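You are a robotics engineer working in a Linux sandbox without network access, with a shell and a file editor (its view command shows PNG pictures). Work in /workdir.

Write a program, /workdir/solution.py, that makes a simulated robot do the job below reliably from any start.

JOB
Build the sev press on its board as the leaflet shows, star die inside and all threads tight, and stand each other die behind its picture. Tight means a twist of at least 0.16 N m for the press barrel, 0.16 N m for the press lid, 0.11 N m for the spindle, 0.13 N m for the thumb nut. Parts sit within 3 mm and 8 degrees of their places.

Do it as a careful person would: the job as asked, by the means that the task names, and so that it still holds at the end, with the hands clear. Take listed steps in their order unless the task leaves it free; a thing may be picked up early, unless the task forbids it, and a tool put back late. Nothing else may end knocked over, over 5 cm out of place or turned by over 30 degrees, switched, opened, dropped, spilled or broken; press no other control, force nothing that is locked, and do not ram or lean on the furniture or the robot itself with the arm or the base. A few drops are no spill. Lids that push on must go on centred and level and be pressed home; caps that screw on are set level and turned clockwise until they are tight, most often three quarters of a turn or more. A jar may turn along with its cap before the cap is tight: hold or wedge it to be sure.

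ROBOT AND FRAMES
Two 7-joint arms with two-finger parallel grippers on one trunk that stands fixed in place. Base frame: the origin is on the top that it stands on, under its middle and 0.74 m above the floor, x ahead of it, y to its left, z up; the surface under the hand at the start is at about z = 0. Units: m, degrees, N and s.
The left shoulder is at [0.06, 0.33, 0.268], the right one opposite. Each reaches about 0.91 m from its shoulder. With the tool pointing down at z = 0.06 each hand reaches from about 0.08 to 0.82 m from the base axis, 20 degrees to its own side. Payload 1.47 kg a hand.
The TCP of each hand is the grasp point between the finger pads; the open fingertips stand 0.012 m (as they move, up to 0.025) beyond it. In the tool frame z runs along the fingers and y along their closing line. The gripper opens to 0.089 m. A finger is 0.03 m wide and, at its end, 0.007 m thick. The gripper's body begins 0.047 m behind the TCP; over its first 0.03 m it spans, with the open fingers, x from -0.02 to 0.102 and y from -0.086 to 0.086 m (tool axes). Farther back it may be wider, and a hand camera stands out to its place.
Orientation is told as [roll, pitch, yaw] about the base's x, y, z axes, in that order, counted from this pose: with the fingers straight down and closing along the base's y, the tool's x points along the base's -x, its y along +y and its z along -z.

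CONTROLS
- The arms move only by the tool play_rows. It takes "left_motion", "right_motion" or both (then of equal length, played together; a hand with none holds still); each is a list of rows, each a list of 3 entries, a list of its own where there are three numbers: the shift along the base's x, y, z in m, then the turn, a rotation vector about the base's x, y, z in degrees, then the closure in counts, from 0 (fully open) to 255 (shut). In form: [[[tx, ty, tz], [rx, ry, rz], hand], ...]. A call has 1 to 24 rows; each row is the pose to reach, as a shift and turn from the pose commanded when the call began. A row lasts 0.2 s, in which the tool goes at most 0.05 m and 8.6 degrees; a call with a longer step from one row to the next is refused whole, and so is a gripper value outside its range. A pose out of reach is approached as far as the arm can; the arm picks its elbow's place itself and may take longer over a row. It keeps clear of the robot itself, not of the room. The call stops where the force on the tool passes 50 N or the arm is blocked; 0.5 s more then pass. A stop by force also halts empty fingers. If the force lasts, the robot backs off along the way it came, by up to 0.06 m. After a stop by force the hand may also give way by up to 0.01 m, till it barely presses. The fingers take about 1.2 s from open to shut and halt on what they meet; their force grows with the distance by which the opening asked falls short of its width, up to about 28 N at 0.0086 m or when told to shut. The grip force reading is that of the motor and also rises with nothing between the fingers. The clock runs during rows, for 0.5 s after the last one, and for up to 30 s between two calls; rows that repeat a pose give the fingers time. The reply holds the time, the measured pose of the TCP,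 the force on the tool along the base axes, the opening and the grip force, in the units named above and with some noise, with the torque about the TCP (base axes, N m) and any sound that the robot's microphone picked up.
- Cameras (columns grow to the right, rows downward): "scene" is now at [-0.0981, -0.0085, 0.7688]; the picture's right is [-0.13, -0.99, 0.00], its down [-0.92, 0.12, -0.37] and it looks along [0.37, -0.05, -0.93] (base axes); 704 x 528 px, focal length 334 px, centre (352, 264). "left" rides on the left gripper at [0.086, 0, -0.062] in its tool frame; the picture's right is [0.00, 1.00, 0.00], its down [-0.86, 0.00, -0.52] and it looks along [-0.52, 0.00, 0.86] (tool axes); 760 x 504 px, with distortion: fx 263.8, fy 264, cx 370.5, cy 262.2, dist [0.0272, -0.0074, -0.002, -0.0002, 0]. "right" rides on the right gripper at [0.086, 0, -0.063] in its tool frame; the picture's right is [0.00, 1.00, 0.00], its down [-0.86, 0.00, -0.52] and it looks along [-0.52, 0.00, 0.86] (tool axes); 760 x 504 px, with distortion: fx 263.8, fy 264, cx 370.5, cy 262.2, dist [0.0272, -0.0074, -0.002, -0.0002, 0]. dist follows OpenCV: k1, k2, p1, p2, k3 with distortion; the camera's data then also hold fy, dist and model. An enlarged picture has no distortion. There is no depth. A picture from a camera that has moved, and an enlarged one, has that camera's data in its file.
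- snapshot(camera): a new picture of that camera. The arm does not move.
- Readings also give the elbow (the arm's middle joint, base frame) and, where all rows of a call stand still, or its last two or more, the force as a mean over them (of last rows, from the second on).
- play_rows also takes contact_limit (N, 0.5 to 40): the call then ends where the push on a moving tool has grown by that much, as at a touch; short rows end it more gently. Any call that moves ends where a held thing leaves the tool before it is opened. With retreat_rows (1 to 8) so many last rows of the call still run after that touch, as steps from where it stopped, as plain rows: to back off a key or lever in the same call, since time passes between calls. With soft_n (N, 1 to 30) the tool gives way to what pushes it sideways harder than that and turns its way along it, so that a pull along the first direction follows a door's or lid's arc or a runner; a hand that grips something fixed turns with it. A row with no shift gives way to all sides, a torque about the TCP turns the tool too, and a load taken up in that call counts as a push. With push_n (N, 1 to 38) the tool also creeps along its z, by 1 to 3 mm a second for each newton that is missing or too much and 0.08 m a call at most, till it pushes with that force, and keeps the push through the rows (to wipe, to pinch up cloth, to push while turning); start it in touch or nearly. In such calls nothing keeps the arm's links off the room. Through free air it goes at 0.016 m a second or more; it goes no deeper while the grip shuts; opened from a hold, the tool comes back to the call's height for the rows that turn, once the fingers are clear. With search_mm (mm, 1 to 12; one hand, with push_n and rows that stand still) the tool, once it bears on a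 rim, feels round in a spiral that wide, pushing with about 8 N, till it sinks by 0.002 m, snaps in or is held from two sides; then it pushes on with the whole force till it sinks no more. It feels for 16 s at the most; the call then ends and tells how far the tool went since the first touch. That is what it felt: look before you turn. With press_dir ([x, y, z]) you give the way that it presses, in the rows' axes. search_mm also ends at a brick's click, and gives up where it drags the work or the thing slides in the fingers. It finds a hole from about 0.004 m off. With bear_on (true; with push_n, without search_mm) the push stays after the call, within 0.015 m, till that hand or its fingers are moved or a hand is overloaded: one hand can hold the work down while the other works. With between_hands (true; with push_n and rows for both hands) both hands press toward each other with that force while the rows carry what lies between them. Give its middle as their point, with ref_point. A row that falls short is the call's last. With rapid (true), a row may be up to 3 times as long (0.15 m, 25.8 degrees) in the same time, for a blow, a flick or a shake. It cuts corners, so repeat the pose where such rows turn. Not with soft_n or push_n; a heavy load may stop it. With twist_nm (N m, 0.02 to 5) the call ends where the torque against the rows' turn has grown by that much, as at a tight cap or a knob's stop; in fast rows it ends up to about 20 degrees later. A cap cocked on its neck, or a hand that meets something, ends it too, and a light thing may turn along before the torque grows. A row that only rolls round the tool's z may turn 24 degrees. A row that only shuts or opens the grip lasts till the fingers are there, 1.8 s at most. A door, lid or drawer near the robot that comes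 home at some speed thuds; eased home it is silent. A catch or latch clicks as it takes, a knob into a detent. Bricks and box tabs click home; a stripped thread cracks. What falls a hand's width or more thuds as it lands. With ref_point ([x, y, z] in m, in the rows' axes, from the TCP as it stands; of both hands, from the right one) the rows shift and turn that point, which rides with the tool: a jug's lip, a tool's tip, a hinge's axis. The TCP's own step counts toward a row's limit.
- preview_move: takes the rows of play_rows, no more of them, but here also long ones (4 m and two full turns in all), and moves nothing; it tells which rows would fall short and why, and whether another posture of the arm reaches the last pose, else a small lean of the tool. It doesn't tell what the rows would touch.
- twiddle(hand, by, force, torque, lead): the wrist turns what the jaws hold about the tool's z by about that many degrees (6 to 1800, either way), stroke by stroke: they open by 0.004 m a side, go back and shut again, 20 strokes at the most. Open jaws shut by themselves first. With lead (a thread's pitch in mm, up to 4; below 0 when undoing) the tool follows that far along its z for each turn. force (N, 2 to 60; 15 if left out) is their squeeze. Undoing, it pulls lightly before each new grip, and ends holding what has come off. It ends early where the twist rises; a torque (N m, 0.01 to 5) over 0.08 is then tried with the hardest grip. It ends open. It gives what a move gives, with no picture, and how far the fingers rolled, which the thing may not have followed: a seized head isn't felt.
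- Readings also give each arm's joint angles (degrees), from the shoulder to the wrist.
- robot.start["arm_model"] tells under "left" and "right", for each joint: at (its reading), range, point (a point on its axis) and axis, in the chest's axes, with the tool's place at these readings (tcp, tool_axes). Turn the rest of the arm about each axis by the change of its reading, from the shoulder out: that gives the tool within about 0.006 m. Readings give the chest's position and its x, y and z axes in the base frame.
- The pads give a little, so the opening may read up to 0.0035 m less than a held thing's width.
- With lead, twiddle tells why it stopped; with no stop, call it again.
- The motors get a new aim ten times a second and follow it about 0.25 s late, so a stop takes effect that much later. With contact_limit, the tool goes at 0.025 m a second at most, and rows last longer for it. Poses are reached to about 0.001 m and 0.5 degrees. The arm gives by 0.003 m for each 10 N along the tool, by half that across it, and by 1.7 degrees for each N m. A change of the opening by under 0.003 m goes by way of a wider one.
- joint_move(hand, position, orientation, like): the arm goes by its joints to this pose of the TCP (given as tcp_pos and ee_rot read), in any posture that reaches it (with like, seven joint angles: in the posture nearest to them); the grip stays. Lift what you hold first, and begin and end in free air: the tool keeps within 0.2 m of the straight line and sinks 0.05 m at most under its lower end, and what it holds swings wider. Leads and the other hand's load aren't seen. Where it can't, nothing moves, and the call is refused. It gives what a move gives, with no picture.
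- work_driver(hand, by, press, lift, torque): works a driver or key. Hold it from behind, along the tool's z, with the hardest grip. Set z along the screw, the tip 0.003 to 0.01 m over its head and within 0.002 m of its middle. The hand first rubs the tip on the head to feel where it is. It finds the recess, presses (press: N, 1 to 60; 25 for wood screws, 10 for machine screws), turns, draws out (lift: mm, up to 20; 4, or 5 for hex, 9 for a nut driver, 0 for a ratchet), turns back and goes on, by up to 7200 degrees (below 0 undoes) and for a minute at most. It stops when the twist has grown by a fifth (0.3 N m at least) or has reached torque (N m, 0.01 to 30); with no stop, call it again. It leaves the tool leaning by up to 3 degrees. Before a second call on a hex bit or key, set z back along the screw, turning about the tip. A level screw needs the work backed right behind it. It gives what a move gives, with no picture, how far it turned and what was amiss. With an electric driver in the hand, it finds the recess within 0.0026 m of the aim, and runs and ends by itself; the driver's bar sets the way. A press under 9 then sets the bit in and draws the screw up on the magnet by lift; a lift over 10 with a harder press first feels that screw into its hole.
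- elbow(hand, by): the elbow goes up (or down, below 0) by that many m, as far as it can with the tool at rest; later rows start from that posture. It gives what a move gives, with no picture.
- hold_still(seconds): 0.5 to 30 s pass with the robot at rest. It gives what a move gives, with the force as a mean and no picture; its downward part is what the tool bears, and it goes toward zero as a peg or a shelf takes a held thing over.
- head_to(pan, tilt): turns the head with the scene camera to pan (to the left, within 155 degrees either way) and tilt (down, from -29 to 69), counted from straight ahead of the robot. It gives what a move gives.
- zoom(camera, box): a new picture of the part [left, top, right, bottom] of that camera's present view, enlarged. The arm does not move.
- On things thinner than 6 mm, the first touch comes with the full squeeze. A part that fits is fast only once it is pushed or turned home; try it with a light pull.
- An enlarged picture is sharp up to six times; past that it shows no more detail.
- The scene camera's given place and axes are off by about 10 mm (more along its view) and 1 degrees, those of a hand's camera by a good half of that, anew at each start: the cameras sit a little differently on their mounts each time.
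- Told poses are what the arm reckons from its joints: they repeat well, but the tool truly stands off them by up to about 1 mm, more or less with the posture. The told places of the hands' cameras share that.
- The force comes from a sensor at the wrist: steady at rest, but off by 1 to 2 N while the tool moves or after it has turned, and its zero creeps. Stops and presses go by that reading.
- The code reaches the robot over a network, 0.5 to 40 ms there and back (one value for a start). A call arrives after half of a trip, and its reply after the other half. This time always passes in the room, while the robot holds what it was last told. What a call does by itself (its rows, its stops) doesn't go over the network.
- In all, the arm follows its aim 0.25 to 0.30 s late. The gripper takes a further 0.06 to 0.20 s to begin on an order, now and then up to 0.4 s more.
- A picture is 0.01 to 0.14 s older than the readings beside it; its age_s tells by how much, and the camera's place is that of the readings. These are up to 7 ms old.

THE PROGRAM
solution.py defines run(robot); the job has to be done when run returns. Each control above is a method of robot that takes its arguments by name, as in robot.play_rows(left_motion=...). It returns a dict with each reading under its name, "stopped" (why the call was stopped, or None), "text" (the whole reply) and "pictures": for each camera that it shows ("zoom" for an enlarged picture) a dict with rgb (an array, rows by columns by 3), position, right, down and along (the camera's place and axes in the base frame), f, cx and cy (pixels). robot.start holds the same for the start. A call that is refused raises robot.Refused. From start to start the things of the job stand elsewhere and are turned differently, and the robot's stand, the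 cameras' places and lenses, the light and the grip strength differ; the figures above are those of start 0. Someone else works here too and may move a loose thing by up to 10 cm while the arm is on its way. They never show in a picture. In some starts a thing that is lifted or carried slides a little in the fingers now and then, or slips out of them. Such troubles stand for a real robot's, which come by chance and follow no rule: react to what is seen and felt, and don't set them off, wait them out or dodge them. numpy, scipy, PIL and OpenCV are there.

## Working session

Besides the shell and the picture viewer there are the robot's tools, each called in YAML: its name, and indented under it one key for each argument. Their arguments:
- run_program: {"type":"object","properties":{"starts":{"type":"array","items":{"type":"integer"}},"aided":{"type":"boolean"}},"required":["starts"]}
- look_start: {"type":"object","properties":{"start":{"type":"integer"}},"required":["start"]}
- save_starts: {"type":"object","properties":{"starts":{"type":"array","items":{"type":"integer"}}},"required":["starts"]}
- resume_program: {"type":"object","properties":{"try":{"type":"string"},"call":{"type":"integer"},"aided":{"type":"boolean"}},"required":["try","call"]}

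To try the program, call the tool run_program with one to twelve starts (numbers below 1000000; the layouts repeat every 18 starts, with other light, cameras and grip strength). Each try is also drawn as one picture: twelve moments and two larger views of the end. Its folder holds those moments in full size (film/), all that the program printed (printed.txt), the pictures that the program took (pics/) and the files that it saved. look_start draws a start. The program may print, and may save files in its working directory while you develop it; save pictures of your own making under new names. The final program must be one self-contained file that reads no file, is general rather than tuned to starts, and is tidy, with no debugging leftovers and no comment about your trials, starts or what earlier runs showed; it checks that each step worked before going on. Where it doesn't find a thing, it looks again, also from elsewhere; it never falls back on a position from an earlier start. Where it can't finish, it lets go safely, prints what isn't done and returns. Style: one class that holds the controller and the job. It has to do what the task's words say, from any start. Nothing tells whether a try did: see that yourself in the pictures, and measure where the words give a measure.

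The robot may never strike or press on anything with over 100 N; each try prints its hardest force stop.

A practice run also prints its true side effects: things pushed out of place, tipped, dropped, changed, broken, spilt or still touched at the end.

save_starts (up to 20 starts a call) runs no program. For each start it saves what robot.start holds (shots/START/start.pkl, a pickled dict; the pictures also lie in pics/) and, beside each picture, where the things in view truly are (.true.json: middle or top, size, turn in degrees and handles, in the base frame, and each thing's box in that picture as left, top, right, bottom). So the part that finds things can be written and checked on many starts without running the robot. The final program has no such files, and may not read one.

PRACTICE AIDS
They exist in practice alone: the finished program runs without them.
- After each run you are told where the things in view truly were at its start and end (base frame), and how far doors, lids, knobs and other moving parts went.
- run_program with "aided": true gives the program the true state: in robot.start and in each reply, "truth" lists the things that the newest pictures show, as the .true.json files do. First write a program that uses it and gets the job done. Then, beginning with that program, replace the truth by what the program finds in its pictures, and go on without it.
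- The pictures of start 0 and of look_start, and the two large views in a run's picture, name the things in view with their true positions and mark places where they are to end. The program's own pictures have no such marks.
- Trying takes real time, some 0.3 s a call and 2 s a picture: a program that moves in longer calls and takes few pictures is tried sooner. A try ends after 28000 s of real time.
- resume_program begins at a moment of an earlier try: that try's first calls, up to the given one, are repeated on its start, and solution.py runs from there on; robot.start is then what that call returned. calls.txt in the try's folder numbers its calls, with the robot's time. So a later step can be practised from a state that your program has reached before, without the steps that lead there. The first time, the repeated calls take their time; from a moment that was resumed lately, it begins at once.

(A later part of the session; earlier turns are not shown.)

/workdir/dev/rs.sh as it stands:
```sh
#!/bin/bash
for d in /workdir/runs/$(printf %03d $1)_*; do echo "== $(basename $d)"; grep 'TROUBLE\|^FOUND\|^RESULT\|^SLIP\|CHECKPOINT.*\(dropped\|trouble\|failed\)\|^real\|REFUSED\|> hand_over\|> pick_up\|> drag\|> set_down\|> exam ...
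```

```bash
cd /workdir; cat src/c_vision.py
```

```text
# ---------------------------------------------------------------- pictures
# A view is a dict: rgb, camera (its pose: right, down, along), f and centre, and what is worked
# out from the picture when it is first needed.

def told_camera(picture):
    axes = np.array([picture["right"], picture["down"], picture["along"]]).T
    return pose(picture["position"], Rotation.from_matrix(axes).as_matrix())


def pixels(view, seen):
    """The pixels of points that are given in the camera's frame."""
    return seen[..., :2] / np.maximum(seen[..., 2:], 1e-3) * view["f"] + view["centre"]


def project(view, points):
    return pixels(view, carry(inverse(view["camera"]), points))


def inside(view, at, margin=3):
    height, width = view["rgb"].shape[:2]
    return (at[..., 0] > margin) & (at[..., 0] < width - margin) & (at[..., 1] > margin) & (at[..., 1] < height - margin)


def pixel_size(view, point):
    return max(carry(inverse(view["camera"]), point)[2], 0.02) / view["f"]


def sample(image, at):
    at = np.clip(at, -9, 9999).astype(np.float32)
    return np.concatenate([cv2.remap(image, part[..., 0], part[..., 1], cv2.INTER_LINEAR)
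                           for part in np.array_split(at, 1 + len(at) // 30000)])


def smooth(view):
    if "smooth" not in view:
        view["smooth"] = cv2.GaussianBlur(16 * np.sqrt(view["rgb"].astype(np.float32)), (0, 0), 0.9)
    return view["smooth"]


def edge_field(view, blur):
    """Two channels that tell, by doubled angles, how clear an edge is at each pixel and how it runs."""
    if "field" not in view:
        gx, gy = (cv2.Sobel(smooth(view), cv2.CV_32F, *order) / 8 for order in ((1, 0), (0, 1)))
        xx, yy, xy = (gx * gx).sum(2), (gy * gy).sum(2), (gx * gy).sum(2)
        view["field"] = np.dstack([xx - yy, 2 * xy]) / (xx + yy + 9)[..., None]
    return cv2.GaussianBlur(view["field"], (0, 0), blur)


def colours(view):
    """For each colour, how well each pixel matches it, judged against the table's own colour."""
    if "colours" not in view:
        log = np.log(cv2.GaussianBlur(view["rgb"].astype(np.float32), (0, 0), 0.8) + 8)
        tones = np.dstack([log[..., 0] - log[..., 2], log[..., 1] - log[..., 2], log.mean(2)])
        spots = project(view, np.array([(x, y, 0) for x in np.arange(0, 0.62, 0.01) for y in np.arange(-0.6, 0.6, 0.01)]))
        spots = spots[inside(view, spots)]
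        table = sample(tones, spots[None])[0] if len(spots) > 50 else tones[::9, ::9].reshape(-1, 3)
        tones -= np.median(table[table[:, 0] <= np.percentile(table[:, 0], 10) + 0.15], axis=0)
        warmth, yellow, light = np.moveaxis(tones, 2, 0)

        def ramp(value, nought, one):
            return np.clip((value - nought) / (one - nought), 0, 1).astype(np.float32)

        warm, share = ramp(warmth, 0.45, 0.7), yellow / np.maximum(warmth, 0.3)
        brass, white = warm * ramp(share, 0.52, 0.6), ramp(light, 0.35, 0.5) * ramp(warmth, 0.6, 0.45)
        view["colours"] = dict(
            light=light, table=ramp(np.abs(warmth), 0.28, 0.16), warm=warm, brass=brass, shiny=np.minimum(brass + white, 1),
            red=ramp(warmth, 0.45, 0.6) * ramp(share, 0.42, 0.33), bright=ramp(light, 0.1, 0.4) * ramp(warmth, 0.25, 0.4),
            grey=ramp(warmth, 0.17, 0.28) * ramp(warmth, 0.75, 0.55) * ramp(light, -0.3, 0), white=white)
    return view["colours"]


def table_bounds(view):
    """The near right and the far left corner of the table's top."""
    spots = square_grid(1.1, 0.01).reshape(221, 221, 3)
    at = project(view, spots)
    mask = (sample(colours(view)["table"], at) > 0.5) & inside(view, at)
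    labels = cv2.connectedComponents(cv2.morphologyEx(mask.astype(np.uint8), cv2.MORPH_OPEN, np.ones((3, 3))))[1]
    own = labels[(np.linalg.norm(spots - [0.35, 0, 0], axis=2) < 0.3) & (labels > 0)]
    return np.percentile(spots[np.isin(labels, own), :2], [0.2, 99.8], axis=0)


def outline(shape, at, eye):
    """A model's edges at this pose, with the lines where its round walls turn away from the eye."""
    edges = [shape["edges"]]
    x, y, _ = carry(inverse(at), eye) / MM
    for radius, low, high in shape["limbs"]:
        if np.hypot(x, y) > 1.2 * radius:
            for side in (-1, 1):
                a = np.arctan2(y, x) + side * np.arccos(radius / np.hypot(x, y))
                foot = radius * np.cos(a), radius * np.sin(a)
                edges.append(line((*foot, low), (*foot, high), 3 + round((high - low) / 6)))
    return moved(at, np.vstack(edges))


def in_sight(view, points, own, others, count=32):
    """Which points are in the picture and hidden neither by their own solids nor by others."""
    rays = view["camera"][:3, 3] - points
    lengths = np.linalg.norm(rays, axis=1)
    close = np.tile(np.geomspace(0.001, 0.04, count), (len(points), 1))
    steps = np.c_[close, np.linspace(0.045, np.clip(lengths - 0.03, 0.045, 0.35), count).T]
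    along = points[:, None] + (rays / lengths[:, None])[:, None] * steps[..., None]
    middle = along.mean(0)
    spread = np.linalg.norm(along - middle, axis=2).max(0)
    others = [solid for solid in others if (distance([solid], middle) < spread + 0.003).any()]
    return (inside(view, project(view, points)) & (distance(own, along) > -0.3 * MM).all(1)
            & (distance(others, along) > np.minimum(0.05 * steps, 1.5 * MM) - 0.5 * MM).all(1))


def visible_edges(view, shape, at, others):
    """The edge samples that the view shows, in the model's own frame."""
    edges = outline(shape, at, view["camera"][:3, 3])
    return moved(inverse(at), edges[in_sight(view, edges[:, :3], placed(at, shape["solids"]), others)])


def normals(view, edges):
    along = project(view, edges[:, :3] + 1e-4 * edges[:, 3:]) - project(view, edges[:, :3])
    along /= np.linalg.norm(along, axis=1)[:, None] + 1e-12
    return np.c_[along[:, 1], -along[:, 0]]


def edge_score(view, edges, offsets, field):
    """How well these edges lie on the picture's edges, for each of the offsets."""
    x, y = normals(view, edges).T
    seen = carry(inverse(view["camera"]), edges[:, :3]) + (offsets @ view["camera"][:3, :3])[:, None]
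    found = sample(field, pixels(view, seen))
    return (found[..., 0] * (x * x - y * y) + found[..., 1] * 2 * x * y).mean(1)


def paint_score(view, shape, at, offsets):
    """How well a model's colours match the picture, for each of the offsets."""
    score = np.ones(len(offsets))
    for colour, points in shape["paint"]:
        seen = carry(inverse(view["camera"]) @ at, points) + (offsets @ view["camera"][:3, :3])[:, None]
        score *= sample(colours(view)[colour], pixels(view, seen)).mean(1)
    return score


def square_grid(reach, step):
    ticks = np.arange(-int(reach / step), int(reach / step) + 1) * step
    return np.array([(x, y, 0) for x in ticks for y in ticks])


def search_edges(view, edges, at, reach, swing, plane=np.eye(3)):
    """The pose, within reach along the plane and within swing degrees about its normal, that fits best."""
    size = pixel_size(view, carry(at, edges[:, :3].mean(0)))
    arm = np.linalg.norm(np.cross(edges[:, :3] @ at[:3, :3].T, plane[:, 2]), axis=1).max()
    edges = edges[::1 + len(edges) // 160]
    while True:
        step = max(reach / 12, 1.5 * size)
        angle = np.degrees(1.5 * step / arm)
        offsets, field, trials = square_grid(reach, step) @ plane.T, edge_field(view, step / size / 2), []
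        for k in range(-int(swing / angle), int(swing / angle) + 1):
            turned = nudged(at, np.r_[0, 0, 0, plane[:, 2] * np.radians(k * angle)])
            scores = edge_score(view, moved(turned, edges), offsets, field)
            trials.append((scores.max(), pose(offsets[scores.argmax()]) @ turned))
        at = max(trials, key=lambda trial: trial[0])[1]
        if step <= 3 * size:
            return at
        reach, swing = 2.5 * step, min(swing, 1.5 * angle)


def match_edges(view, edges, reach):
    """For each sample the gap in pixels to the picture's edge (nan if none), and how it changes
    as the sample shifts."""
    at, across = project(view, edges[:, :3]), normals(view, edges)
    along = np.c_[-across[:, 1], across[:, 0]]
    steps = np.arange(-reach - 1.5, reach + 1.6, 0.5)
    profile = sum(sample(smooth(view), (at + k * along)[:, None] + across[:, None] * steps[:, None]) for k in (-1.5, 0, 1.5))
    slope = np.linalg.norm(profile[:, 2:] - profile[:, :-2], axis=2) / 3
    before, peak, after, steps = slope[:, :-2], slope[:, 1:-1], slope[:, 2:], steps[2:-2]
    merit = np.sqrt(peak) * np.exp(-0.5 * (steps / reach) ** 2) * ((peak >= before) & (peak >= after) & (peak > 2.5))
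    best = np.arange(len(at)), merit.argmax(1)
    gap = steps[best[1]] + 0.25 * (before - after)[best] / np.minimum((before - 2 * peak + after)[best], -1e-6)
    seen = carry(inverse(view["camera"]), edges[:, :3])
    change = np.c_[across, -(across * seen[:, :2]).sum(1) / seen[:, 2]] * view["f"] / seen[:, 2:]
    return np.where(merit[best] > 0, gap, np.nan), change @ view["camera"][:3, :3].T


def edge_equations(view, edges, about, reach):
    """Weighted normal equations for the step about a point that brings the edges onto the picture's."""
    gap, change = match_edges(view, edges, reach)
    found, gap = ~np.isnan(gap), np.nan_to_num(gap)
    rows = np.c_[change, np.cross(edges[:, :3] - about, change)]
    weights = found / (1 + (gap / (0.3 * reach)) ** 2) ** 2 * min(1, 60 / len(edges)) / (0.25 * reach) ** 2
    return rows.T * weights @ rows, rows.T * weights @ gap


def tolerance(view, point):
    """How many pixels an edge may be off its model and still count."""
    return max(1.2, 0.3 * MM / pixel_size(view, point))


def agreement(view, edges):
    """The share of these edges that the picture bears out."""
    if not len(edges):
        return 0.0
    near = tolerance(view, edges[:, :3].mean(0))
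    return np.mean(np.abs(np.nan_to_num(match_edges(view, edges, 1.6 * near)[0], nan=99)) < near)


def fit_edges(sights, at, prior, slack, reaches=(4, 4, 3, 3, 2, 2, 1.6, 1.6)):
    """Refines a pose on (view, edges) pairs; slack tells how far it may stray from the prior (a 6 x 6
    covariance). Gives the pose and its agreement with the pictures."""
    nears = [tolerance(view, carry(at, edges[:, :3].mean(0))) for view, edges in sights]
    stiffness = np.linalg.inv(slack)
    for reach in reaches:
        matrices, vectors = zip(*[edge_equations(view, moved(at, edges), at[:3, 3], reach * near)
                                  for (view, edges), near in zip(sights, nears)])
        at = nudged(at, np.linalg.solve(sum(matrices) + stiffness, sum(vectors) + stiffness @ step_between(at, prior)))
    return at, np.mean([agreement(view, moved(at, edges)) for view, edges in sights])


def slack_of(millimetres, degrees, axes=np.eye(3)):
    """A covariance from the likely errors along and about these axes."""
    both = np.kron(np.eye(2), axes)
    return both @ np.diag(np.r_[np.array(millimetres) * MM, np.radians(degrees)] ** 2) @ both.T


def candidates(view, shape, rests, spots, count):
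    """The poses on these spots where a model's colours match best, for each way it may rest."""
    spots = spots[inside(view, project(view, spots + shape["middle"][2] * UP))]
    found = []
    for rest, period in rests if len(spots) else ():
        angle = max(np.degrees(0.008 / shape["radius"]), 3)
        for yaw in np.arange(0, period, angle) if period else [0]:
            at = turn("z", yaw) @ rest
            scores = paint_score(view, shape, at, spots)
            found += [(scores[i], pose(spots[i]) @ at) for i in np.argsort(-scores)[:60] if scores[i] > 0.12]
    best = []
    for score, at in sorted(found, key=lambda item: -item[0]):
        if len(best) < count and all(np.linalg.norm(at[:3, 3] - other[:3, 3]) > 0.4 * shape["radius"] for other in best):
            best.append(at)
    return best


def detect(view, shape, rests, spots, others, depth_error):
    """The best match of a model in a view, as (merit, pose), or None."""
    best = None
    for guess in candidates(view, shape, rests, spots, 4):
        edges = visible_edges(view, shape, guess, others)
        if len(edges) < 0.25 * len(shape["edges"]) or distance(others, carry(guess, shape["middle"])) < 0:
            continue
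        at = search_edges(view, edges, guess, 0.012, np.degrees(0.016 / shape["radius"]))
        at, share = fit_edges([(view, edges)], at, at, slack_of((5, 5, depth_error), (0.3, 0.3, 5)))
        eye = view["camera"][:3, 3]
        merit = share * paint_score(view, shape, at, np.zeros((1, 3)))[0] ** 0.5
        at[:3, 3] = eye + (at[:3, 3] - eye) * (eye[2] - guess[2, 3]) / (eye[2] - at[2, 3])
        if best is None or merit > best[0]:
            best = merit, at
    return best


def attitudes(shape):
    """Turns that are spread over all the ways in which a part may lie."""
    step = np.clip(np.degrees(0.008 / shape["radius"]), 9, 22.5)
    for tilt in np.linspace(0, shape["tilts"], 1 + round(shape["tilts"] / step)):
        count = round(360 * max(np.sin(np.radians(tilt)), shape["period"] > 0) / step)
        for yaw, twist in itertools.product(np.linspace(0, 360, max(count, 1), endpoint=False), {0, shape["period"] / 2}):
            yield turn("z", yaw) @ turn("y", tilt) @ turn("z", twist)


def silhouette(view, solids):
    """The pixels that these solids cover."""
    mask = np.zeros(view["rgb"].shape[:2], np.uint8)
    for piece in itertools.chain(*map(convex_pieces, solids)):
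        seen = carry(inverse(view["camera"]), piece)
        corners = pixels(view, seen[seen[:, 2] > 0.01]).round().astype(np.int32)
        if len(corners):
            cv2.fillConvexPoly(mask, cv2.convexHull(corners), 1)
    return mask


def coarser(view, point, size):
    """A copy of a view whose pixels are of this size at a point."""
    scale = min(1, pixel_size(view, point) / size)
    rgb, paint = (cv2.resize(view[key], None, fx=scale, fy=scale, interpolation=cv2.INTER_AREA) for key in ("rgb", "paint"))
    return dict(rgb=rgb, paint=paint, f=view["f"] * scale, centre=(view["centre"] + 0.5) * scale - 0.5,
                camera=view["camera"], others=view["others"])


def paint_at(view, points):
    at = project(view, points)
    return np.where(inside(view, at, 0), sample(view["paint"], at), 0.5)


def on_level(view, at, height):
    """The points at this height that these pixels show."""
    rays = np.c_[(at - view["centre"]) / view["f"], np.ones(len(at))] @ view["camera"][:3, :3].T
    return view["camera"][:3, 3] + rays * (height - view["camera"][2, 3]) / np.minimum(rays[:, 2:], -1e-3)


def thinned(edges, spacing):
    """Edge samples that are about evenly far apart."""
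    return edges[np.sort(np.unique((edges[:, :3] / spacing).round(), axis=0, return_index=True)[1])]


def metal_centre(views, shape, point, radius):
    """The middle of the largest lump of strange metal that the views agree on within radius of a point, or None."""
    grid = square_grid(radius, 0.004) + point * [1, 1, 0]
    grid = grid[:, None] + np.arange(max(0.001, point[2] - radius), point[2] + radius, 0.004)[:, None] * UP
    votes = np.prod([paint_at(view, grid) for view in views], axis=0)
    lump, votes = grid[votes > 0.45], votes[votes > 0.45]
    if len(lump) < 8:
        return None
    lump, votes = (values[::1 + len(values) // 600] for values in (lump, votes))
    gaps = np.linalg.norm(lump[:, None] - lump, axis=2) / shape["radius"]
    return np.average(lump, axis=0, weights=votes * (gaps[(np.exp(-gaps ** 2) @ votes).argmax()] < 1.4))


def lying_poses(views, shape, centre):
    """The likeliest poses, no two alike, of a part that lies anyhow at about this centre; more of them for a small part."""
    step, reach = np.clip(shape["radius"] / 14, 0.0015, 0.003), 0.4 * shape["radius"] + 0.006
    fields = [edge_field(view, 0.6 * step / pixel_size(view, centre)) for view in views]
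    grid, found = square_grid(reach, step) + centre * [1, 1, 0], []
    for axes in attitudes(shape):
        centred = axes @ pose(-shape["core"].mean(0))
        lowest = max(-carry(centred, shape["skin"])[:, 2].min(), centre[2] - reach)
        heights = np.arange(lowest, max(lowest + step, centre[2] + reach), 2.5 * step)
        spots = (grid + heights[:, None, None] * UP).reshape(-1, 3)
        covered = np.mean([paint_at(view, carry(centred, shape["core"]) + spots[:, None]).mean(1) for view in views], axis=0)
        chosen = np.argsort(-covered)[:300]
        at, scores = pose(spots[chosen[0]]) @ centred, 0.5 * covered[chosen]
        for view, field in zip(views, fields) if covered.max() > 0.25 else ():
            edges = thinned(outline(shape, at, view["camera"][:3, 3]), 1.5 * step)
            edges = edges[in_sight(view, edges[:, :3], placed(at, shape["solids"]), [], 8)]
            if len(edges) > 15:
                scores += edge_score(view, edges, spots[chosen] - spots[chosen[0]], field) / len(views)
        found.append((scores.max(), pose(spots[chosen[scores.argmax()]]) @ centred))
    best = []
    for _, at in sorted(found, key=lambda item: -item[0]):
        if len(best) < 1.4 / shape["radius"] and sum(at[:3, 2] @ other[:3, 2] > 0.87 for other in best) < 4:
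            best.append(at)
    return best


def fit_lying(views, shape, guess, rounds):
    """Fits a part freely in several views, in rounds of shrinking reaches."""
    at = guess
    for reaches in rounds:
        sights = [(view, visible_edges(view, shape, at, view["others"])) for view in views]
        sights = [(view, thinned(edges, min(shape["radius"] / 12, 0.003))) for view, edges in sights if len(edges) > 15]
        if sights:
            at, _ = fit_edges(sights, at, guess, slack_of((8, 8, 8), (15, 15, 15)), reaches)
    return at


def lying_merit(view, shape, at, strictness):
    """How well a pose explains a view: by its edges, by how much of it shows as metal and by how little metal is left over."""
    edges, core = visible_edges(view, shape, at, view["others"]), carry(at, shape["core"])
    core = core[in_sight(view, core, [], view["others"])]
    if len(edges) < 15 or not len(core):
        return 0.0
    middle = carry(at, shape["middle"])
    near = (view["paint"] > 0.75) & (silhouette(view, [rod(middle, middle + MM * UP, 1.2 * shape["radius"])]) > 0)
    some = 0.2 * (shape["radius"] / pixel_size(view, middle)) ** 2
    explained = (silhouette(view, placed(at, shape["solids"]))[near].sum() + some) / (near.sum() + some)
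    lines = edge_score(view, moved(at, thinned(edges, min(shape["radius"] / 12, 0.003))), np.zeros((1, 3)), edge_field(view, 1))[0]
    return lines * np.sqrt(explained) * np.mean(paint_at(view, core[None]) > 0.25) ** strictness
```

```bash
cd /workdir; dev/rs.sh 42 | cut -c1-420; grep -n 'TROUBLE' runs/042_start71/out.txt | head -5
```

```text
== 042_start66
SLIP ribbon die lift z114;slipped;114;ex;FOUND [-0.3 -0.3 -0.3] tilt 23 true 115 z12 ;pick;hand_over right;#153 joint_move REFUSED it found no way there; nothing moved
 SLIP barrel carry z171;slipped;279;ex;FOUND [ 0.2 -0.5 -0.3] tilt 88 true 90 z26 ;pick;set_down left;ex;FOUND [ 0.3 0.8 -0.5] tilt 0 true 0 z48 
 SLIP spindle carry z276;slipped;483;ex;FOUND [-0. 0.7 0.9] tilt 81 true 80 z19 ;pick;hand_over right
 SLIP cross handle seat z248;slipped;584;4 ex;FOUND [ 0.4 -1.1 1. ] tilt 0 true 0 z183 spindle;DONE;real 2905;
== 042_start67
SLIP three hole die carry z124;slipped;147;ex;FOUND [-1. -0.8 1.2] tilt 33 true 60 z15 ;pick;hand_over right;slipped;272;2 ex;FOUND [-0.9 0.4 -0.5] tilt 0 true 0 z20 ;pick;slipped;316;3 ex;FOUND [-0.9 -0.8 0. ] tilt 26 true 26 z29 ;ex;FOUND [-1.7 -0.4 -1.3] tilt 22 true 26 z29 ;ex;FOUND [-1.1 0.1 -0.1] tilt 18 true 25 z29 ;ex;FOUND [-0.7 -0.6 -0.1] tilt 24 true 25 z29 ;ex;FOUND [-1.1 -0.3 -0.4] tilt 23 true 25 z29 ;e
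== 042_start68
SLIP fine die carry z125;slipped;73;ex;FOUND [ 1.2 -0.1 -0.5] tilt 0 true 90 z26 ;pick;hand_over right
 SLIP barrel seat z146;TROUBLE barrel ("the press barrel doesn't go in");317;set_down left;ex;FOUND [-1.3 -0.8 -0.5] tilt 0 true 0 z60 ;TROUBLE barrel RuntimeError("the press barrel doesn't sit in its place");404;RuntimeError: the barrel doesn't sit in its place;406 failed;PRINT Stopped: the barrel doesn't sit in its place.;PRINT Not fitted: barrel, piston, press lid, spindle, cross handle, thumb nut.;real 1566;
== 042_start69
SLIP coarse die seat z129;slipped;99;ex;FOUND [-0.7 1.4 -0.5] tilt 0 true 90 z2 ;pick;hand_over left
 SLIP die ring lift z89;slipped;213;ex;FOUND [0.1 0.3 0. ] tilt 0 true 0 z10 
 SLIP lid carry z191;slipped;367;ex;FOUND [-0.7 1.1 -0.1] tilt 36 true 36 z29 ;pick;set_down left;ex;FOUND [-0.3 0.5 -0.1] tilt 0 true 0 z14 
 SLIP spindle seat z251;slipped;468;4 ex;FOUND [-0.6 -0.9 -1.3] tilt 83 true 85 z9 ;pick;hand_over left;DONE;real 2560;
== 042_start70
SLIP ribbon die lift z114;slipped;115;ex;FOUND [ 0.7 0.3 -0.5] tilt 0 true 90 z20 ;pick;hand_over right;slipped;141;ex;FOUND [-0. -0.2 -0.5] tilt 0 true 90 z2 ;pick;hand_over right
 SLIP barrel lift z144;slipped;325;ex;FOUND [-0. 0.9 -0.7] tilt 42 true 42 z52 ;pick;set_down left;ex;TROUBLE barrel ('the left arm fell short');473;ex;TROUBLE barrel ('the left arm fell short');490;ex;TROUBLE barrel ('the left arm fell short');507;ex;TROUBLE barrel ('the left arm fell short');524;ex;TROUBLE barrel ('the left arm fell short');541;ex;TROUBLE barrel ('the left arm fell short');558;ex;TROUBLE barrel ('t
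== 042_start71
SLIP three hole die seat z129;slipped;155;ex;FOUND [ 0.9 0.8 -0.5] tilt 0 true 90 z26 ;pick;hand_over left;TROUBLE die ring ('the right arm fell short');213;TROUBLE die ring ('the right arm fell short');230;TROUBLE die ring ('the right arm fell short');247;TROUBLE die ring ('the right arm fell short');264;TROUBLE die ring ('the right arm fell short');281;TROUBLE die ring ('the right arm fell short');298;TROUBLE die r
== 042_start72
SLIP fine die lift z114;slipped;88;ex;FOUND [-0.5 0.7 -0.5] tilt 0 true 90 z20 ;pick;hand_over right
 SLIP lid lift z84;slipped;388;ex;FOUND [-0.8 -0. -0.1] tilt 180 true 180 z14 ;pick;hand_over right
 SLIP spindle lift z151;slipped;602;ex;FOUND [-1.3 -0.3 -1.7] tilt 89 true 90 z17 ;pick;hand_over right
 SLIP cross handle lift z90;slipped;695;ex;FOUND [-0.7 -0.2 0.4] tilt 90 true 90 z11 ;pick;slipped;727;ex;FOUND [-0.4 0.1 0.6] tilt 88 true 90 z11 ;pick;set_down right;ex;FOUND [-1.2 -0.6 1. ] tilt 87 true 90 z11 ;pick;hand_over left;DONE;real 2870;
== 042_start73
SLIP coarse die lift z115;slipped;95;ex;FOUND [ 0.4 0.6 -0.1] tilt 25 true 116 z12 ;pick;hand_over right
 SLIP piston seat z229;slipped;337;ex;FOUND [-0.5 1. -1.4] tilt 0 true 0 z59 barrel
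 SLIP lid seat z166;slipped;385;ex;FOUND [-0.1 1. -0.3] tilt 22 true 22 z126 ;pick;set_down left;ex;FOUND [-0.7 0.3 -0.1] tilt 0 true 0 z14 
 SLIP cross handle carry z273;slipped;532;ex;FOUND [-0.5 0.7 1.9] tilt 88 true 90 z11 ;pick;hand_over left;DONE;real 2481;
== 042_start74
SLIP ribbon die carry z149;slipped;118;ex;FOUND [ 0.2 0.2 -0.5] tilt 0 true 90 z2 ;pick;hand_over left;TROUBLE star die ('the fingers missed the star die');235;ex;FOUND [-0.2 0.3 -0.5] tilt 0 true 0 z26 ;pick
 SLIP star die seat z106;slipped;280;ex;FOUND [ 0.3 -0.5 0.4] tilt 22 true 26 z29 ;ex;FOUND [ 0.7 -1.1 -0.5] tilt 0 true 0 z21 die ring
 SLIP barrel carry z171;slipped;368;ex;FOUND [ 0.1 -0.1 -0.4] tilt 89 true 90 z26 ;pick;set_down left;ex;FOUND [ 0.8 0.6 -0.5] tilt 0 true 0 z48 ;TROUBLE piston ("the piston doesn't sit in its place");505;13 ex;TROUBLE piston RuntimeError("can't find the piston");875;RuntimeError: can't find the piston;877 failed;PRINT Stopped: can't find the piston.;PRINT Not fitted: piston, lid, spindle, cross handle, thumb nut.;re
== 042_start75
SLIP three hole die carry z124;slipped;157;ex;FOUND [-0. -0.6 0.1] tilt 7 true 95 z23 ;pick;hand_over right
 SLIP star die lift z106;slipped;256;ex;FOUND [ 1. 0.3 -0.5] tilt 0 true 0 z26 parts holder
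 SLIP piston carry z200;slipped;370;4 ex;FOUND [ 0.8 -2.5 0.9] tilt 103 true 103 z15 ;pick;set_down right;ex;FOUND [ 0. -1.3 -1.1] tilt 0 true 0 z37 ;slipped;596;ex;FOUND [ 0.4 -0.9 -0.6] tilt 0 true 0 z8 
 SLIP thumb nut carry z280;slipped;660;4 ex;FOUND [-0.4 -0.6 -0.9] tilt 138 true 138 z13 ;pick;set_down left;#754 joint_move REFUSED it found no way there; nothing moved;#755 joint_move REFUSED it found no way there; nothing moved;#756 joint_move REFUSED it found no way there; nothing moved;#757 joint_move REFUSED it found no way there; nothing moved;slipped;765;3 ex;FOUND [ 0.7 -0.3 -0.2] tilt 180 true 180 z10 ;pick
== 042_start76
SLIP fine die carry z124;slipped;68;ex;FOUND [0.2 0.9 0.8] tilt 14 true 82 z25 ;pick;hand_over right;TROUBLE barrel ("the press barrel doesn't go in");298;set_down left;ex;FOUND [-1.6 0.7 -0.5] tilt 0 true 0 z60 
 SLIP piston seat z230;slipped;377;ex;FOUND [0.1 2.6 0.7] tilt 0 true 0 z59 barrel
 SLIP spindle carry z276;slipped;450;ex;FOUND [ 0.6 0.8 -0.6] tilt 75 true 74 z17 ;pick;hand_over right
 SLIP thumb nut seat z255;slipped;581;ex;FOUND [-0.9 1.1 -0.2] tilt 0 true 0 z10 ;DONE;real 2621;
== 042_start77
slipped;70;2 ex;FOUND [-0.5 0.3 -0.2] tilt 90 true 0 z49 ;pick
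 SLIP coarse die lift z115;slipped;141;ex;FOUND [-0.1 0.3 -0.5] tilt 0 true 90 z20 ;pick;hand_over right;slipped;167;2 ex;FOUND [-0.5 0.3 -0.5] tilt 0 true 90 z2 ;pick;hand_over right;slipped;213;ex;FOUND [-0.1 -0.7 -0.5] tilt 0 true 90 z2 ;pick;hand_over right;TROUBLE coarse die RuntimeError("can't reach the place of the coarse die");247;PRINT Going on without the coarse die: can't reach the place of the coarse die.
 SLIP die ring seat z109;slipped;334;ex;FOUND [-0.5 -0.6 -0.5] tilt 0 true 0 z26 board
 SLIP spindle lift z150;slipped;503;6 ex;FOUND [ 0.5 1. -1. ] tilt 84 true 85 z9 ;pick;hand_over right
 SLIP thumb nut seat z254;slipped;747;2 ex;FOUND [-1. -0.4 -0.1] tilt 87 true 88 z12 ;pick;set_down right;ex;TROUBLE thumb nut ('the right arm fell short');802;ex;TROUBLE thumb nut ('the right arm fell short');819;ex;TROUBLE thumb nut ('the right arm fell short');836;ex;TROUBLE thumb nut ('the right arm fell short');853;ex;FOUND [-0.4 0.1 -0.2] tilt 0 true 0 z10 ;PRINT Not fitted: coarse die.;real 2857;
296:TROUBLE three hole die LookupError('the three hole die slipped out of the fingers')
384:TROUBLE die ring LookupError('the right arm fell short')
409:TROUBLE die ring LookupError('the right arm fell short')
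434:TROUBLE die ring LookupError('the right arm fell short')
459:TROUBLE die ring LookupError('the right arm fell short')
```

```bash
cd /workdir; sed -n 366,412p runs/042_start71/out.txt | cut -c1-330; grep -n -A16 'CHECKPOINT.*prepared' -B18 runs/042_start71/out.txt | sed -n 1,20p | cut -c1-160
```

```text
  < sits True
    TRUTH three hole die (213.8 -71.7 35.1 y-92.6 t-87.4,2.6) {'centre': [0.213, -0.072, 0.035], 'yaw': 88.0, 'tilt': 146, 'foot_top_z': [0.0, 0.071]}
    TRUTH board (234.9 19.4 -0.2 y-92.6 t0.0,0.0) {'centre': [0.233, 0.019, 0.012], 'yaw': -92.0, 'tilt': 0, 'foot_top_z': [0.0, 0.024]}
CHECKPOINT 205 three hole die real 716
> fit die ring
 > fetch die ring
  > take die ring
   > seize die ring [left right]
    > hover die ring [left right]
  #206 t336.7 play_ r2  p[213.1, -72.8, 103.7] r[0.2, -0.1, -92.5] F[0.13, -0.04, -0.32] Tz-0.01 w73.9/0.1 q[24, -26, 38, 160, 23, 44, -46]
  #208 t339.7 play_ r12  p[3.3, 127.1, 140.0] r[0.0, -0.1, -110.6] F[-0.3, 0.53, -0.18] Tz-0.02 w73.9/0.0 q[-12, -16, 107, 126, 20, 51, 13]
    < hover [right (0.0 0.0 29.8 y60.0 t-0.1,0.1)]
    = measure v209 die ring (3.8 128.0 0.0 y9.6 t0.1,-0.2) -> [(3.4 126.8 0.0 y9.4 t0.1,-0.2) 0.9222]
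  #210 t342.5 play_ r8  p[2.8, 125.8, 45.4] r[0.0, -0.1, -110.6] F[0.15, 0.23, -0.32] Tz-0.02 w73.9/0.0 q[-37, -23, 134, 130, 27, 37, 8]
    = measure v211 die ring (3.4 126.8 0.0 y9.4 t0.1,-0.2) -> [(3.4 126.6 -0.3 y9.3 t0.1,-0.2) 0.9281]
  #212 t344.2 play_ r5  p[2.5, 125.9, 40.3] r[0.0, -0.1, -110.6] F[-0.02, -0.1, -0.1] Tz-0.02 w73.9/0.0 q[-40, -23, 138, 130, 26, 36, 9]
    > close_in right die ring (0.0 0.0 29.8 y60.0 t-0.1,0.1) 59
  #213 t345.2 play_ r6 {'contact_limit': 6} p[2.6, 126.2, 36.5] r[0.0, -0.1, -110.6] F[0.1, 0.2, -0.3] Tz0.0 w73.9/0.1 q[-42, -22, 140, 130, 25, 35, 10] right hand out of reach, approached as far as the arm can: row 2 (row 2: the arm would meet the robot's body; short by 0.003 m and 0.0 degrees)
TROUBLE die ring LookupError('the right arm fell short')

CHECKPOINT 213 trouble real 728
    TRUTH die ring (3.4 126.6 -0.3 y9.3 t0.1,-0.2) {'centre': [0.002, 0.126, 0.01], 'yaw': -170.0, 'tilt': 0, 'foot_top_z': [0.0, 0.02]}
> let_go
  #216 t346.6 play_ r2  p[2.7, 126.1, 36.5] r[0.0, -0.1, -110.6] F[0.0, 0.08, -0.31] Tz0.0 w86.1/0.1 q[-42, -23, 140, 130, 25, 35, 10]
  #217 t348.1 play_ r5  p[3.0, 125.9, 96.3] r[0.0, -0.1, -110.6] F[0.25, -0.13, -0.05] Tz0.01 w86.1/0.1 q[-36, -14, 132, 129, 15, 43, 17]
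> fit die ring
 > fetch die ring
  > take die ring
   > seize die ring [left right]
    > hover die ring [left right]
  #218 preview right hand would fall short: row 1, 2 (row 1: the arm would meet the other arm; short by 0.036 m and 0.0 degrees; another posture 
  #219 preview right hand would fall short: row 1, 2 (row 1: the arm would meet the other arm; short by 0.036 m and 0.0 degrees; another posture 
  #220 preview right hand would fall short: row 1, 2 (row 1: the arm would meet the other arm; short by 0.036 m and 0.0 degrees; another posture 
  #221 preview right hand would fall short: row 1, 2 (row 1: the arm would meet the other arm; short by 0.036 m and 0.0 degrees; another posture 
  #222 preview right hand would fall short: row 2 (row 2: the arm would meet the other arm; short by 0.185 m and 0.0 degrees; another posture of 
  #223 preview right hand would fall short: row 2 (row 2: the arm would meet the other arm; short by 0.185 m and 0.0 degrees; another posture of 
  #224 preview right hand would fall short: row 2 (row 2: the arm would meet the other arm; short by 0.185 m and 0.0 degrees; another posture of 
  #225 preview right hand would fall short: row 2 (row 2: the arm would meet the other arm; short by 0.188 m and 0.0 degrees; another posture of 
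  #226 preview right hand would fall short: row 2 (row 2: the arm would meet the other arm; short by 0.186 m and 0.0 degrees; another posture of 
  #227 preview right hand would fall short: row 2 (row 2: the arm would meet the other arm; short by 0.186 m and 0.0 degrees; another posture of 
  #228 preview right hand would fall short: row 2 (row 2: the arm would meet the other arm; short by 0.186 m and 0.0 degrees; another posture of 
  #229 preview right hand would fall short: row 2 (row 2: the arm would meet the other arm; short by 0.178 m and 0.0 degrees; another posture of 
  #230 t350.0 play_ r7  p[4.6, 112.8, 178.2] r[-0.1, 0.0, -110.6] F[0.2, 0.1, -0.5] Tz0.0 w86.1/0.1 q[-28, 2, 126, 127, -2, 54, 29] right hand out of reach, approached as far as the arm can: row 3 (row 3: the arm would meet the other arm; short by 0.026 m and 0.0 degrees)
TROUBLE die ring LookupError('the right arm fell short')

CHECKPOINT 230 trouble real 740
    TRUTH die ring (3.4 126.6 -0.3 y9.3 t0.1,-0.2) {'centre': [0.002, 0.126, 0.01], 'yaw': -170.0, 'tilt': 0, 'foot_top_z': [0.0, 0.02]}
79-  > tell_patterns v52 [(188.8 -195.7 29.5 y95.3 t84.7,5.3) (248.5 -190.1 29.6 y95.3 t84.7,5.3) (308.3 -184.5 29.7 y95.3 t84.7,5.3) (368.0 -179.0 29.8 y95.3 t
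80-  < tell_patterns [coarse die three hole die fine die ribbon die]
81-    board (237.2 18.6 0.5 y-92.9 t0.0,0.0) ([0.236, 0.018, 0.012], -92.0, 0, [0.0, 0.024])
82-    leaflet (574.1 -11.1 0.3 y-90.6 t0.1,-0.0) ([0.571, -0.01, 0.133], -90.0, 0, [0.0, 0.265])
83-    cross handle (377.4 155.7 0.0 y134.6 t-0.0,-0.1) ([0.376, 0.156, 0.008], -45.0, 0, [0.0, 0.016])
84-    die holder (276.9 -187.5 0.3 y5.3 t-0.1,0.1) ([0.276, -0.188, 0.009], -84.0, 0, [0.0, 0.018])
85-    thumb nut (235.5 347.8 0.0 y10.4 t0.0,0.1) ([0.234, 0.347, 0.01], 113.0, 0, [0.0, 0.02])
86-    piston (355.1 -19.6 0.0 y0.1 t-0.1,0.1) ([0.354, -0.019, 0.037], -68.0, 0, [0.0, 0.073])
87-    parts holder (359.1 -331.1 0.0 y-77.7 t-0.2,0.1) ([0.361, -0.331, 0.02], -77.0, 0, [0.0, 0.04])
88-    press lid (175.0 252.1 0.0 y-8.5 t0.1,0.1) ([0.174, 0.251, 0.014], 12.0, 0, [0.0, 0.028])
89-    press barrel (366.5 362.4 0.0 y-10.1 t-0.0,0.0) ([0.365, 0.361, 0.048], 110.0, 0, [0.0, 0.095])
90-    die ring (3.8 128.0 0.0 y9.6 t0.1,-0.2) ([0.002, 0.126, 0.01], -170.0, 0, [0.0, 0.02])
91-    star die (319.9 -339.6 25.4 y-77.7 t-0.2,0.1) ([0.322, -0.34, 0.026], -77.0, 0, [0.024, 0.027])
92-    spindle (398.1 -322.5 12.1 y-77.7 t-0.2,0.1) ([0.4, -0.322, 0.062], -77.0, 0, [0.012, 0.112])
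93-    coarse die (187.3 -195.8 29.5 y95.3 t84.7,5.3) ([0.186, -0.197, 0.029], -84.0, 0, [0.004, 0.055])
94-    three hole die (247.0 -190.3 29.6 y95.3 t84.7,5.3) ([0.246, -0.191, 0.029], -84.0, 0, [0.004, 0.055])
95-    fine die (306.8 -184.7 29.7 y95.3 t84.7,5.3) ([0.306, -0.185, 0.029], -84.0, 0, [0.004, 0.054])
96-    ribbon die (366.5 -179.1 29.8 y95.3 t84.7,5.3) ([0.366, -0.18, 0.029], -84.0, 0, [0.004, 0.055])
97:CHECKPOINT 52 prepared real 202
98-> draw_out
```

```bash
cd /workdir; for s in 70 77; do n=$(grep -n 'fell short' runs/042_start$s/out.txt | head -1 | cut -d: -f1); sed -n "$((n-28)),$((n+1))p" runs/042_start$s/out.txt | cut -c1-300 | uniq -f1; echo; done
```

```text
  #452 t545.0 play_ l19 {'contact_limit': 6} p[136.9, 209.8, 53.8] r[0.1, 0.0, 116.8] F[-0.02, 0.0, -0.04] Tz0.0 w69.3/0.0 q[124, -25, -50, 168, 145, -34, -136]
  #453 t547.1 play_ l2  p[136.7, 210.0, 54.0] r[-0.1, 0.3, 116.8] F[-0.18, 0.12, 0.27] Tz0.0 w51.2/27.4 q[123, -25, -48, 168, 145, -34, -136]
   > lift_off left press barrel (11.0 0.0 37.7 y-180.0 t-41.8,0.0)
  #454 t549.2 play_ l8  p[137.2, 209.9, 83.9] r[-0.1, 0.3, 116.8] F[-0.15, 0.01, -1.83] Tz-0.01 w51.2/28.0 q[120, -33, -44, 167, 147, -43, -136]
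    = measure v455 press barrel (141.7 200.2 46.4 y116.8 t-17.7,36.8) -> [(143.6 196.2 46.7 y116.7 t-18.7,40.3) 0.8235]
    SLID press barrel [ 4.4  0.  -0.2 -0.2  4.   0.3]
    TRUTH press barrel (143.8 196.4 46.6 y116.6 t-18.7,40.2) {'centre': [0.129, 0.227, 0.08], 'yaw': -80.0, 'tilt': 47, 'foot_top_z': [0.026, 0.135]}
  < pick_up left
  > set_down left
  #457 t553.9 play_ l17  p[280.1, 319.9, 81.4] r[0.0, -40.1, 179.8] F[-0.39, -0.64, -1.71] Tz-0.07 w51.2/27.5 q[136, -52, -118, 121, 149, -77, -138]
  #458 t556.8 play_ l12 {'contact_limit': 3} p[281.0, 319.8, 40.3] r[-0.1, -40.3, 179.8] F[0.07, 0.7, 0.19] Tz-0.02 w51.2/27.6 q[139, -58, -123, 119, 145, -74, -137] stopped in row 11 (left hand): the force on the tool changed by as much as was asked; the commanded pose now lies on the row's line, a
  #459 t557.9 play_ l2  p[280.9, 319.8, 40.3] r[-0.1, -40.3, 179.8] F[-0.02, 0.23, 0.49] Tz0.02 w62.8/0.1 q[139, -58, -123, 119, 145, -74, -137]
  #460 t560.7 play_ l11  p[325.8, 320.0, 93.3] r[-0.1, -40.3, 179.8] F[0.02, 0.05, 0.34] Tz-0.01 w62.8/0.1 q[139, -57, -119, 110, 148, -85, -140]
  > hunt press barrel
   > examine press barrel [0.2634 0.3205 0.015 ] 0.09
  #461 preview left hand would fall short: row 2 (row 2: joint 5, 6 at its end (1 is at the shoulder); short by 0.106 m and 0.0 degrees; another 
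  #473 t563.9 play_ l6  p[325.0, 319.8, 244.7] r[-0.3, -39.6, 179.7] F[0.1, 0.1, 0.1] Tz0.01 w62.8/0.1 q[161, -24, -153, 104, 175, -95, -170] left hand out of reach, approached as far as the arm can: row 4 (row 4: joint 5, 6 at its end (1 is at the shoulder); short by 0.018 m and 0.0 degrees)
TROUBLE press barrel LookupError('the left arm fell short')


   > close_in right thumb nut (-3.7 -0.0 26.9 y180.0 t-41.8,0.0) 25
  #781 t1425.3 play_ r20 {'contact_limit': 6} p[515.9, -270.5, 32.3] r[0.0, 44.9, -159.0] F[0.04, 0.15, 0.13] Tz-0.02 w42.8/0.0 q[8, 30, -14, 154, -29, -51, 6]
  #782 t1426.8 play_ r2  p[515.9, -270.5, 32.4] r[0.0, 44.9, -159.0] F[-0.08, 0.11, 0.26] Tz0.0 w24.5/27.9 q[8, 30, -14, 154, -29, -51, 6]
   > lift_off right thumb nut (-3.7 -0.0 26.9 y180.0 t-41.8,0.0)
  #783 t1429.0 play_ r8  p[515.7, -270.9, 62.6] r[0.0, 44.9, -159.0] F[-0.13, -0.04, -0.64] Tz0.02 w24.5/28.1 q[7, 22, -14, 156, -32, -45, 8]
    = measure v784 thumb nut (530.3 -264.9 41.2 y-159.3 t-68.8,-20.9) -> [(530.4 -264.5 42.8 y-158.5 t-68.2,-21.2) 0.7386]
    TRUTH thumb nut (530.3 -264.9 41.0 y-159.0 t-68.8,-21.0) {'centre': [0.522, -0.268, 0.043], 'yaw': -69.0, 'tilt': 88, 'foot_top_z': [0.026, 0.06]}
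  < pick_up right
  > set_down right
  #786 t1434.8 play_ r18  p[320.7, -559.7, 70.2] r[-0.1, -15.0, 135.1] F[-0.34, -0.29, 0.05] Tz-0.02 w24.5/27.7 q[-5, 43, -53, 109, -146, -64, 150]
  #787 t1437.8 play_ r12 {'contact_limit': 3} p[320.6, -560.7, 30.2] r[-0.1, -15.1, 135.1] F[0.08, 0.82, 0.32] Tz0.02 w24.5/28.5 q[-7, 47, -50, 109, -142, -60, 148]
  #788 t1439.2 play_ r2  p[320.6, -560.7, 30.1] r[-0.1, -15.1, 135.1] F[-0.1, 0.55, -0.13] Tz0.02 w36.4/0.1 q[-7, 47, -50, 109, -142, -60, 148]
  #789 t1441.9 play_ r11  p[333.5, -573.1, 97.3] r[-0.1, -15.1, 135.1] F[-0.09, 0.31, -0.3] Tz0.0 w36.4/0.0 q[-5, 44, -55, 103, -146, -70, 151]
  > hunt thumb nut
   > examine thumb nut [ 0.3094 -0.55    0.015 ] 0.09
  #790 preview right hand would fall short: row 2 (row 2: joint 6, 7 at its end (1 is at the shoulder); short by 0.034 m and 0.0 degrees; another
  #798 preview right hand would fall short: row 2 (row 2: joint 6, 7 at its end (1 is at the shoulder); short by 0.03 m and 0.0 degrees; another 
  #802 t1444.4 play_ r6  p[333.9, -573.1, 320.0] r[-0.1, -14.8, 134.9] F[0.0, 0.1, -0.2] Tz0.0 w36.4/0.1 q[-24, 22, -26, 80, -172, -95, 175] right hand out of reach, approached as far as the arm can: row 6 (row 6: joint 6, 7 at its end (1 is at the shoulder); short by 0.03 m and 0.0 degrees)
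TROUBLE thumb nut LookupError('the right arm fell short')
```

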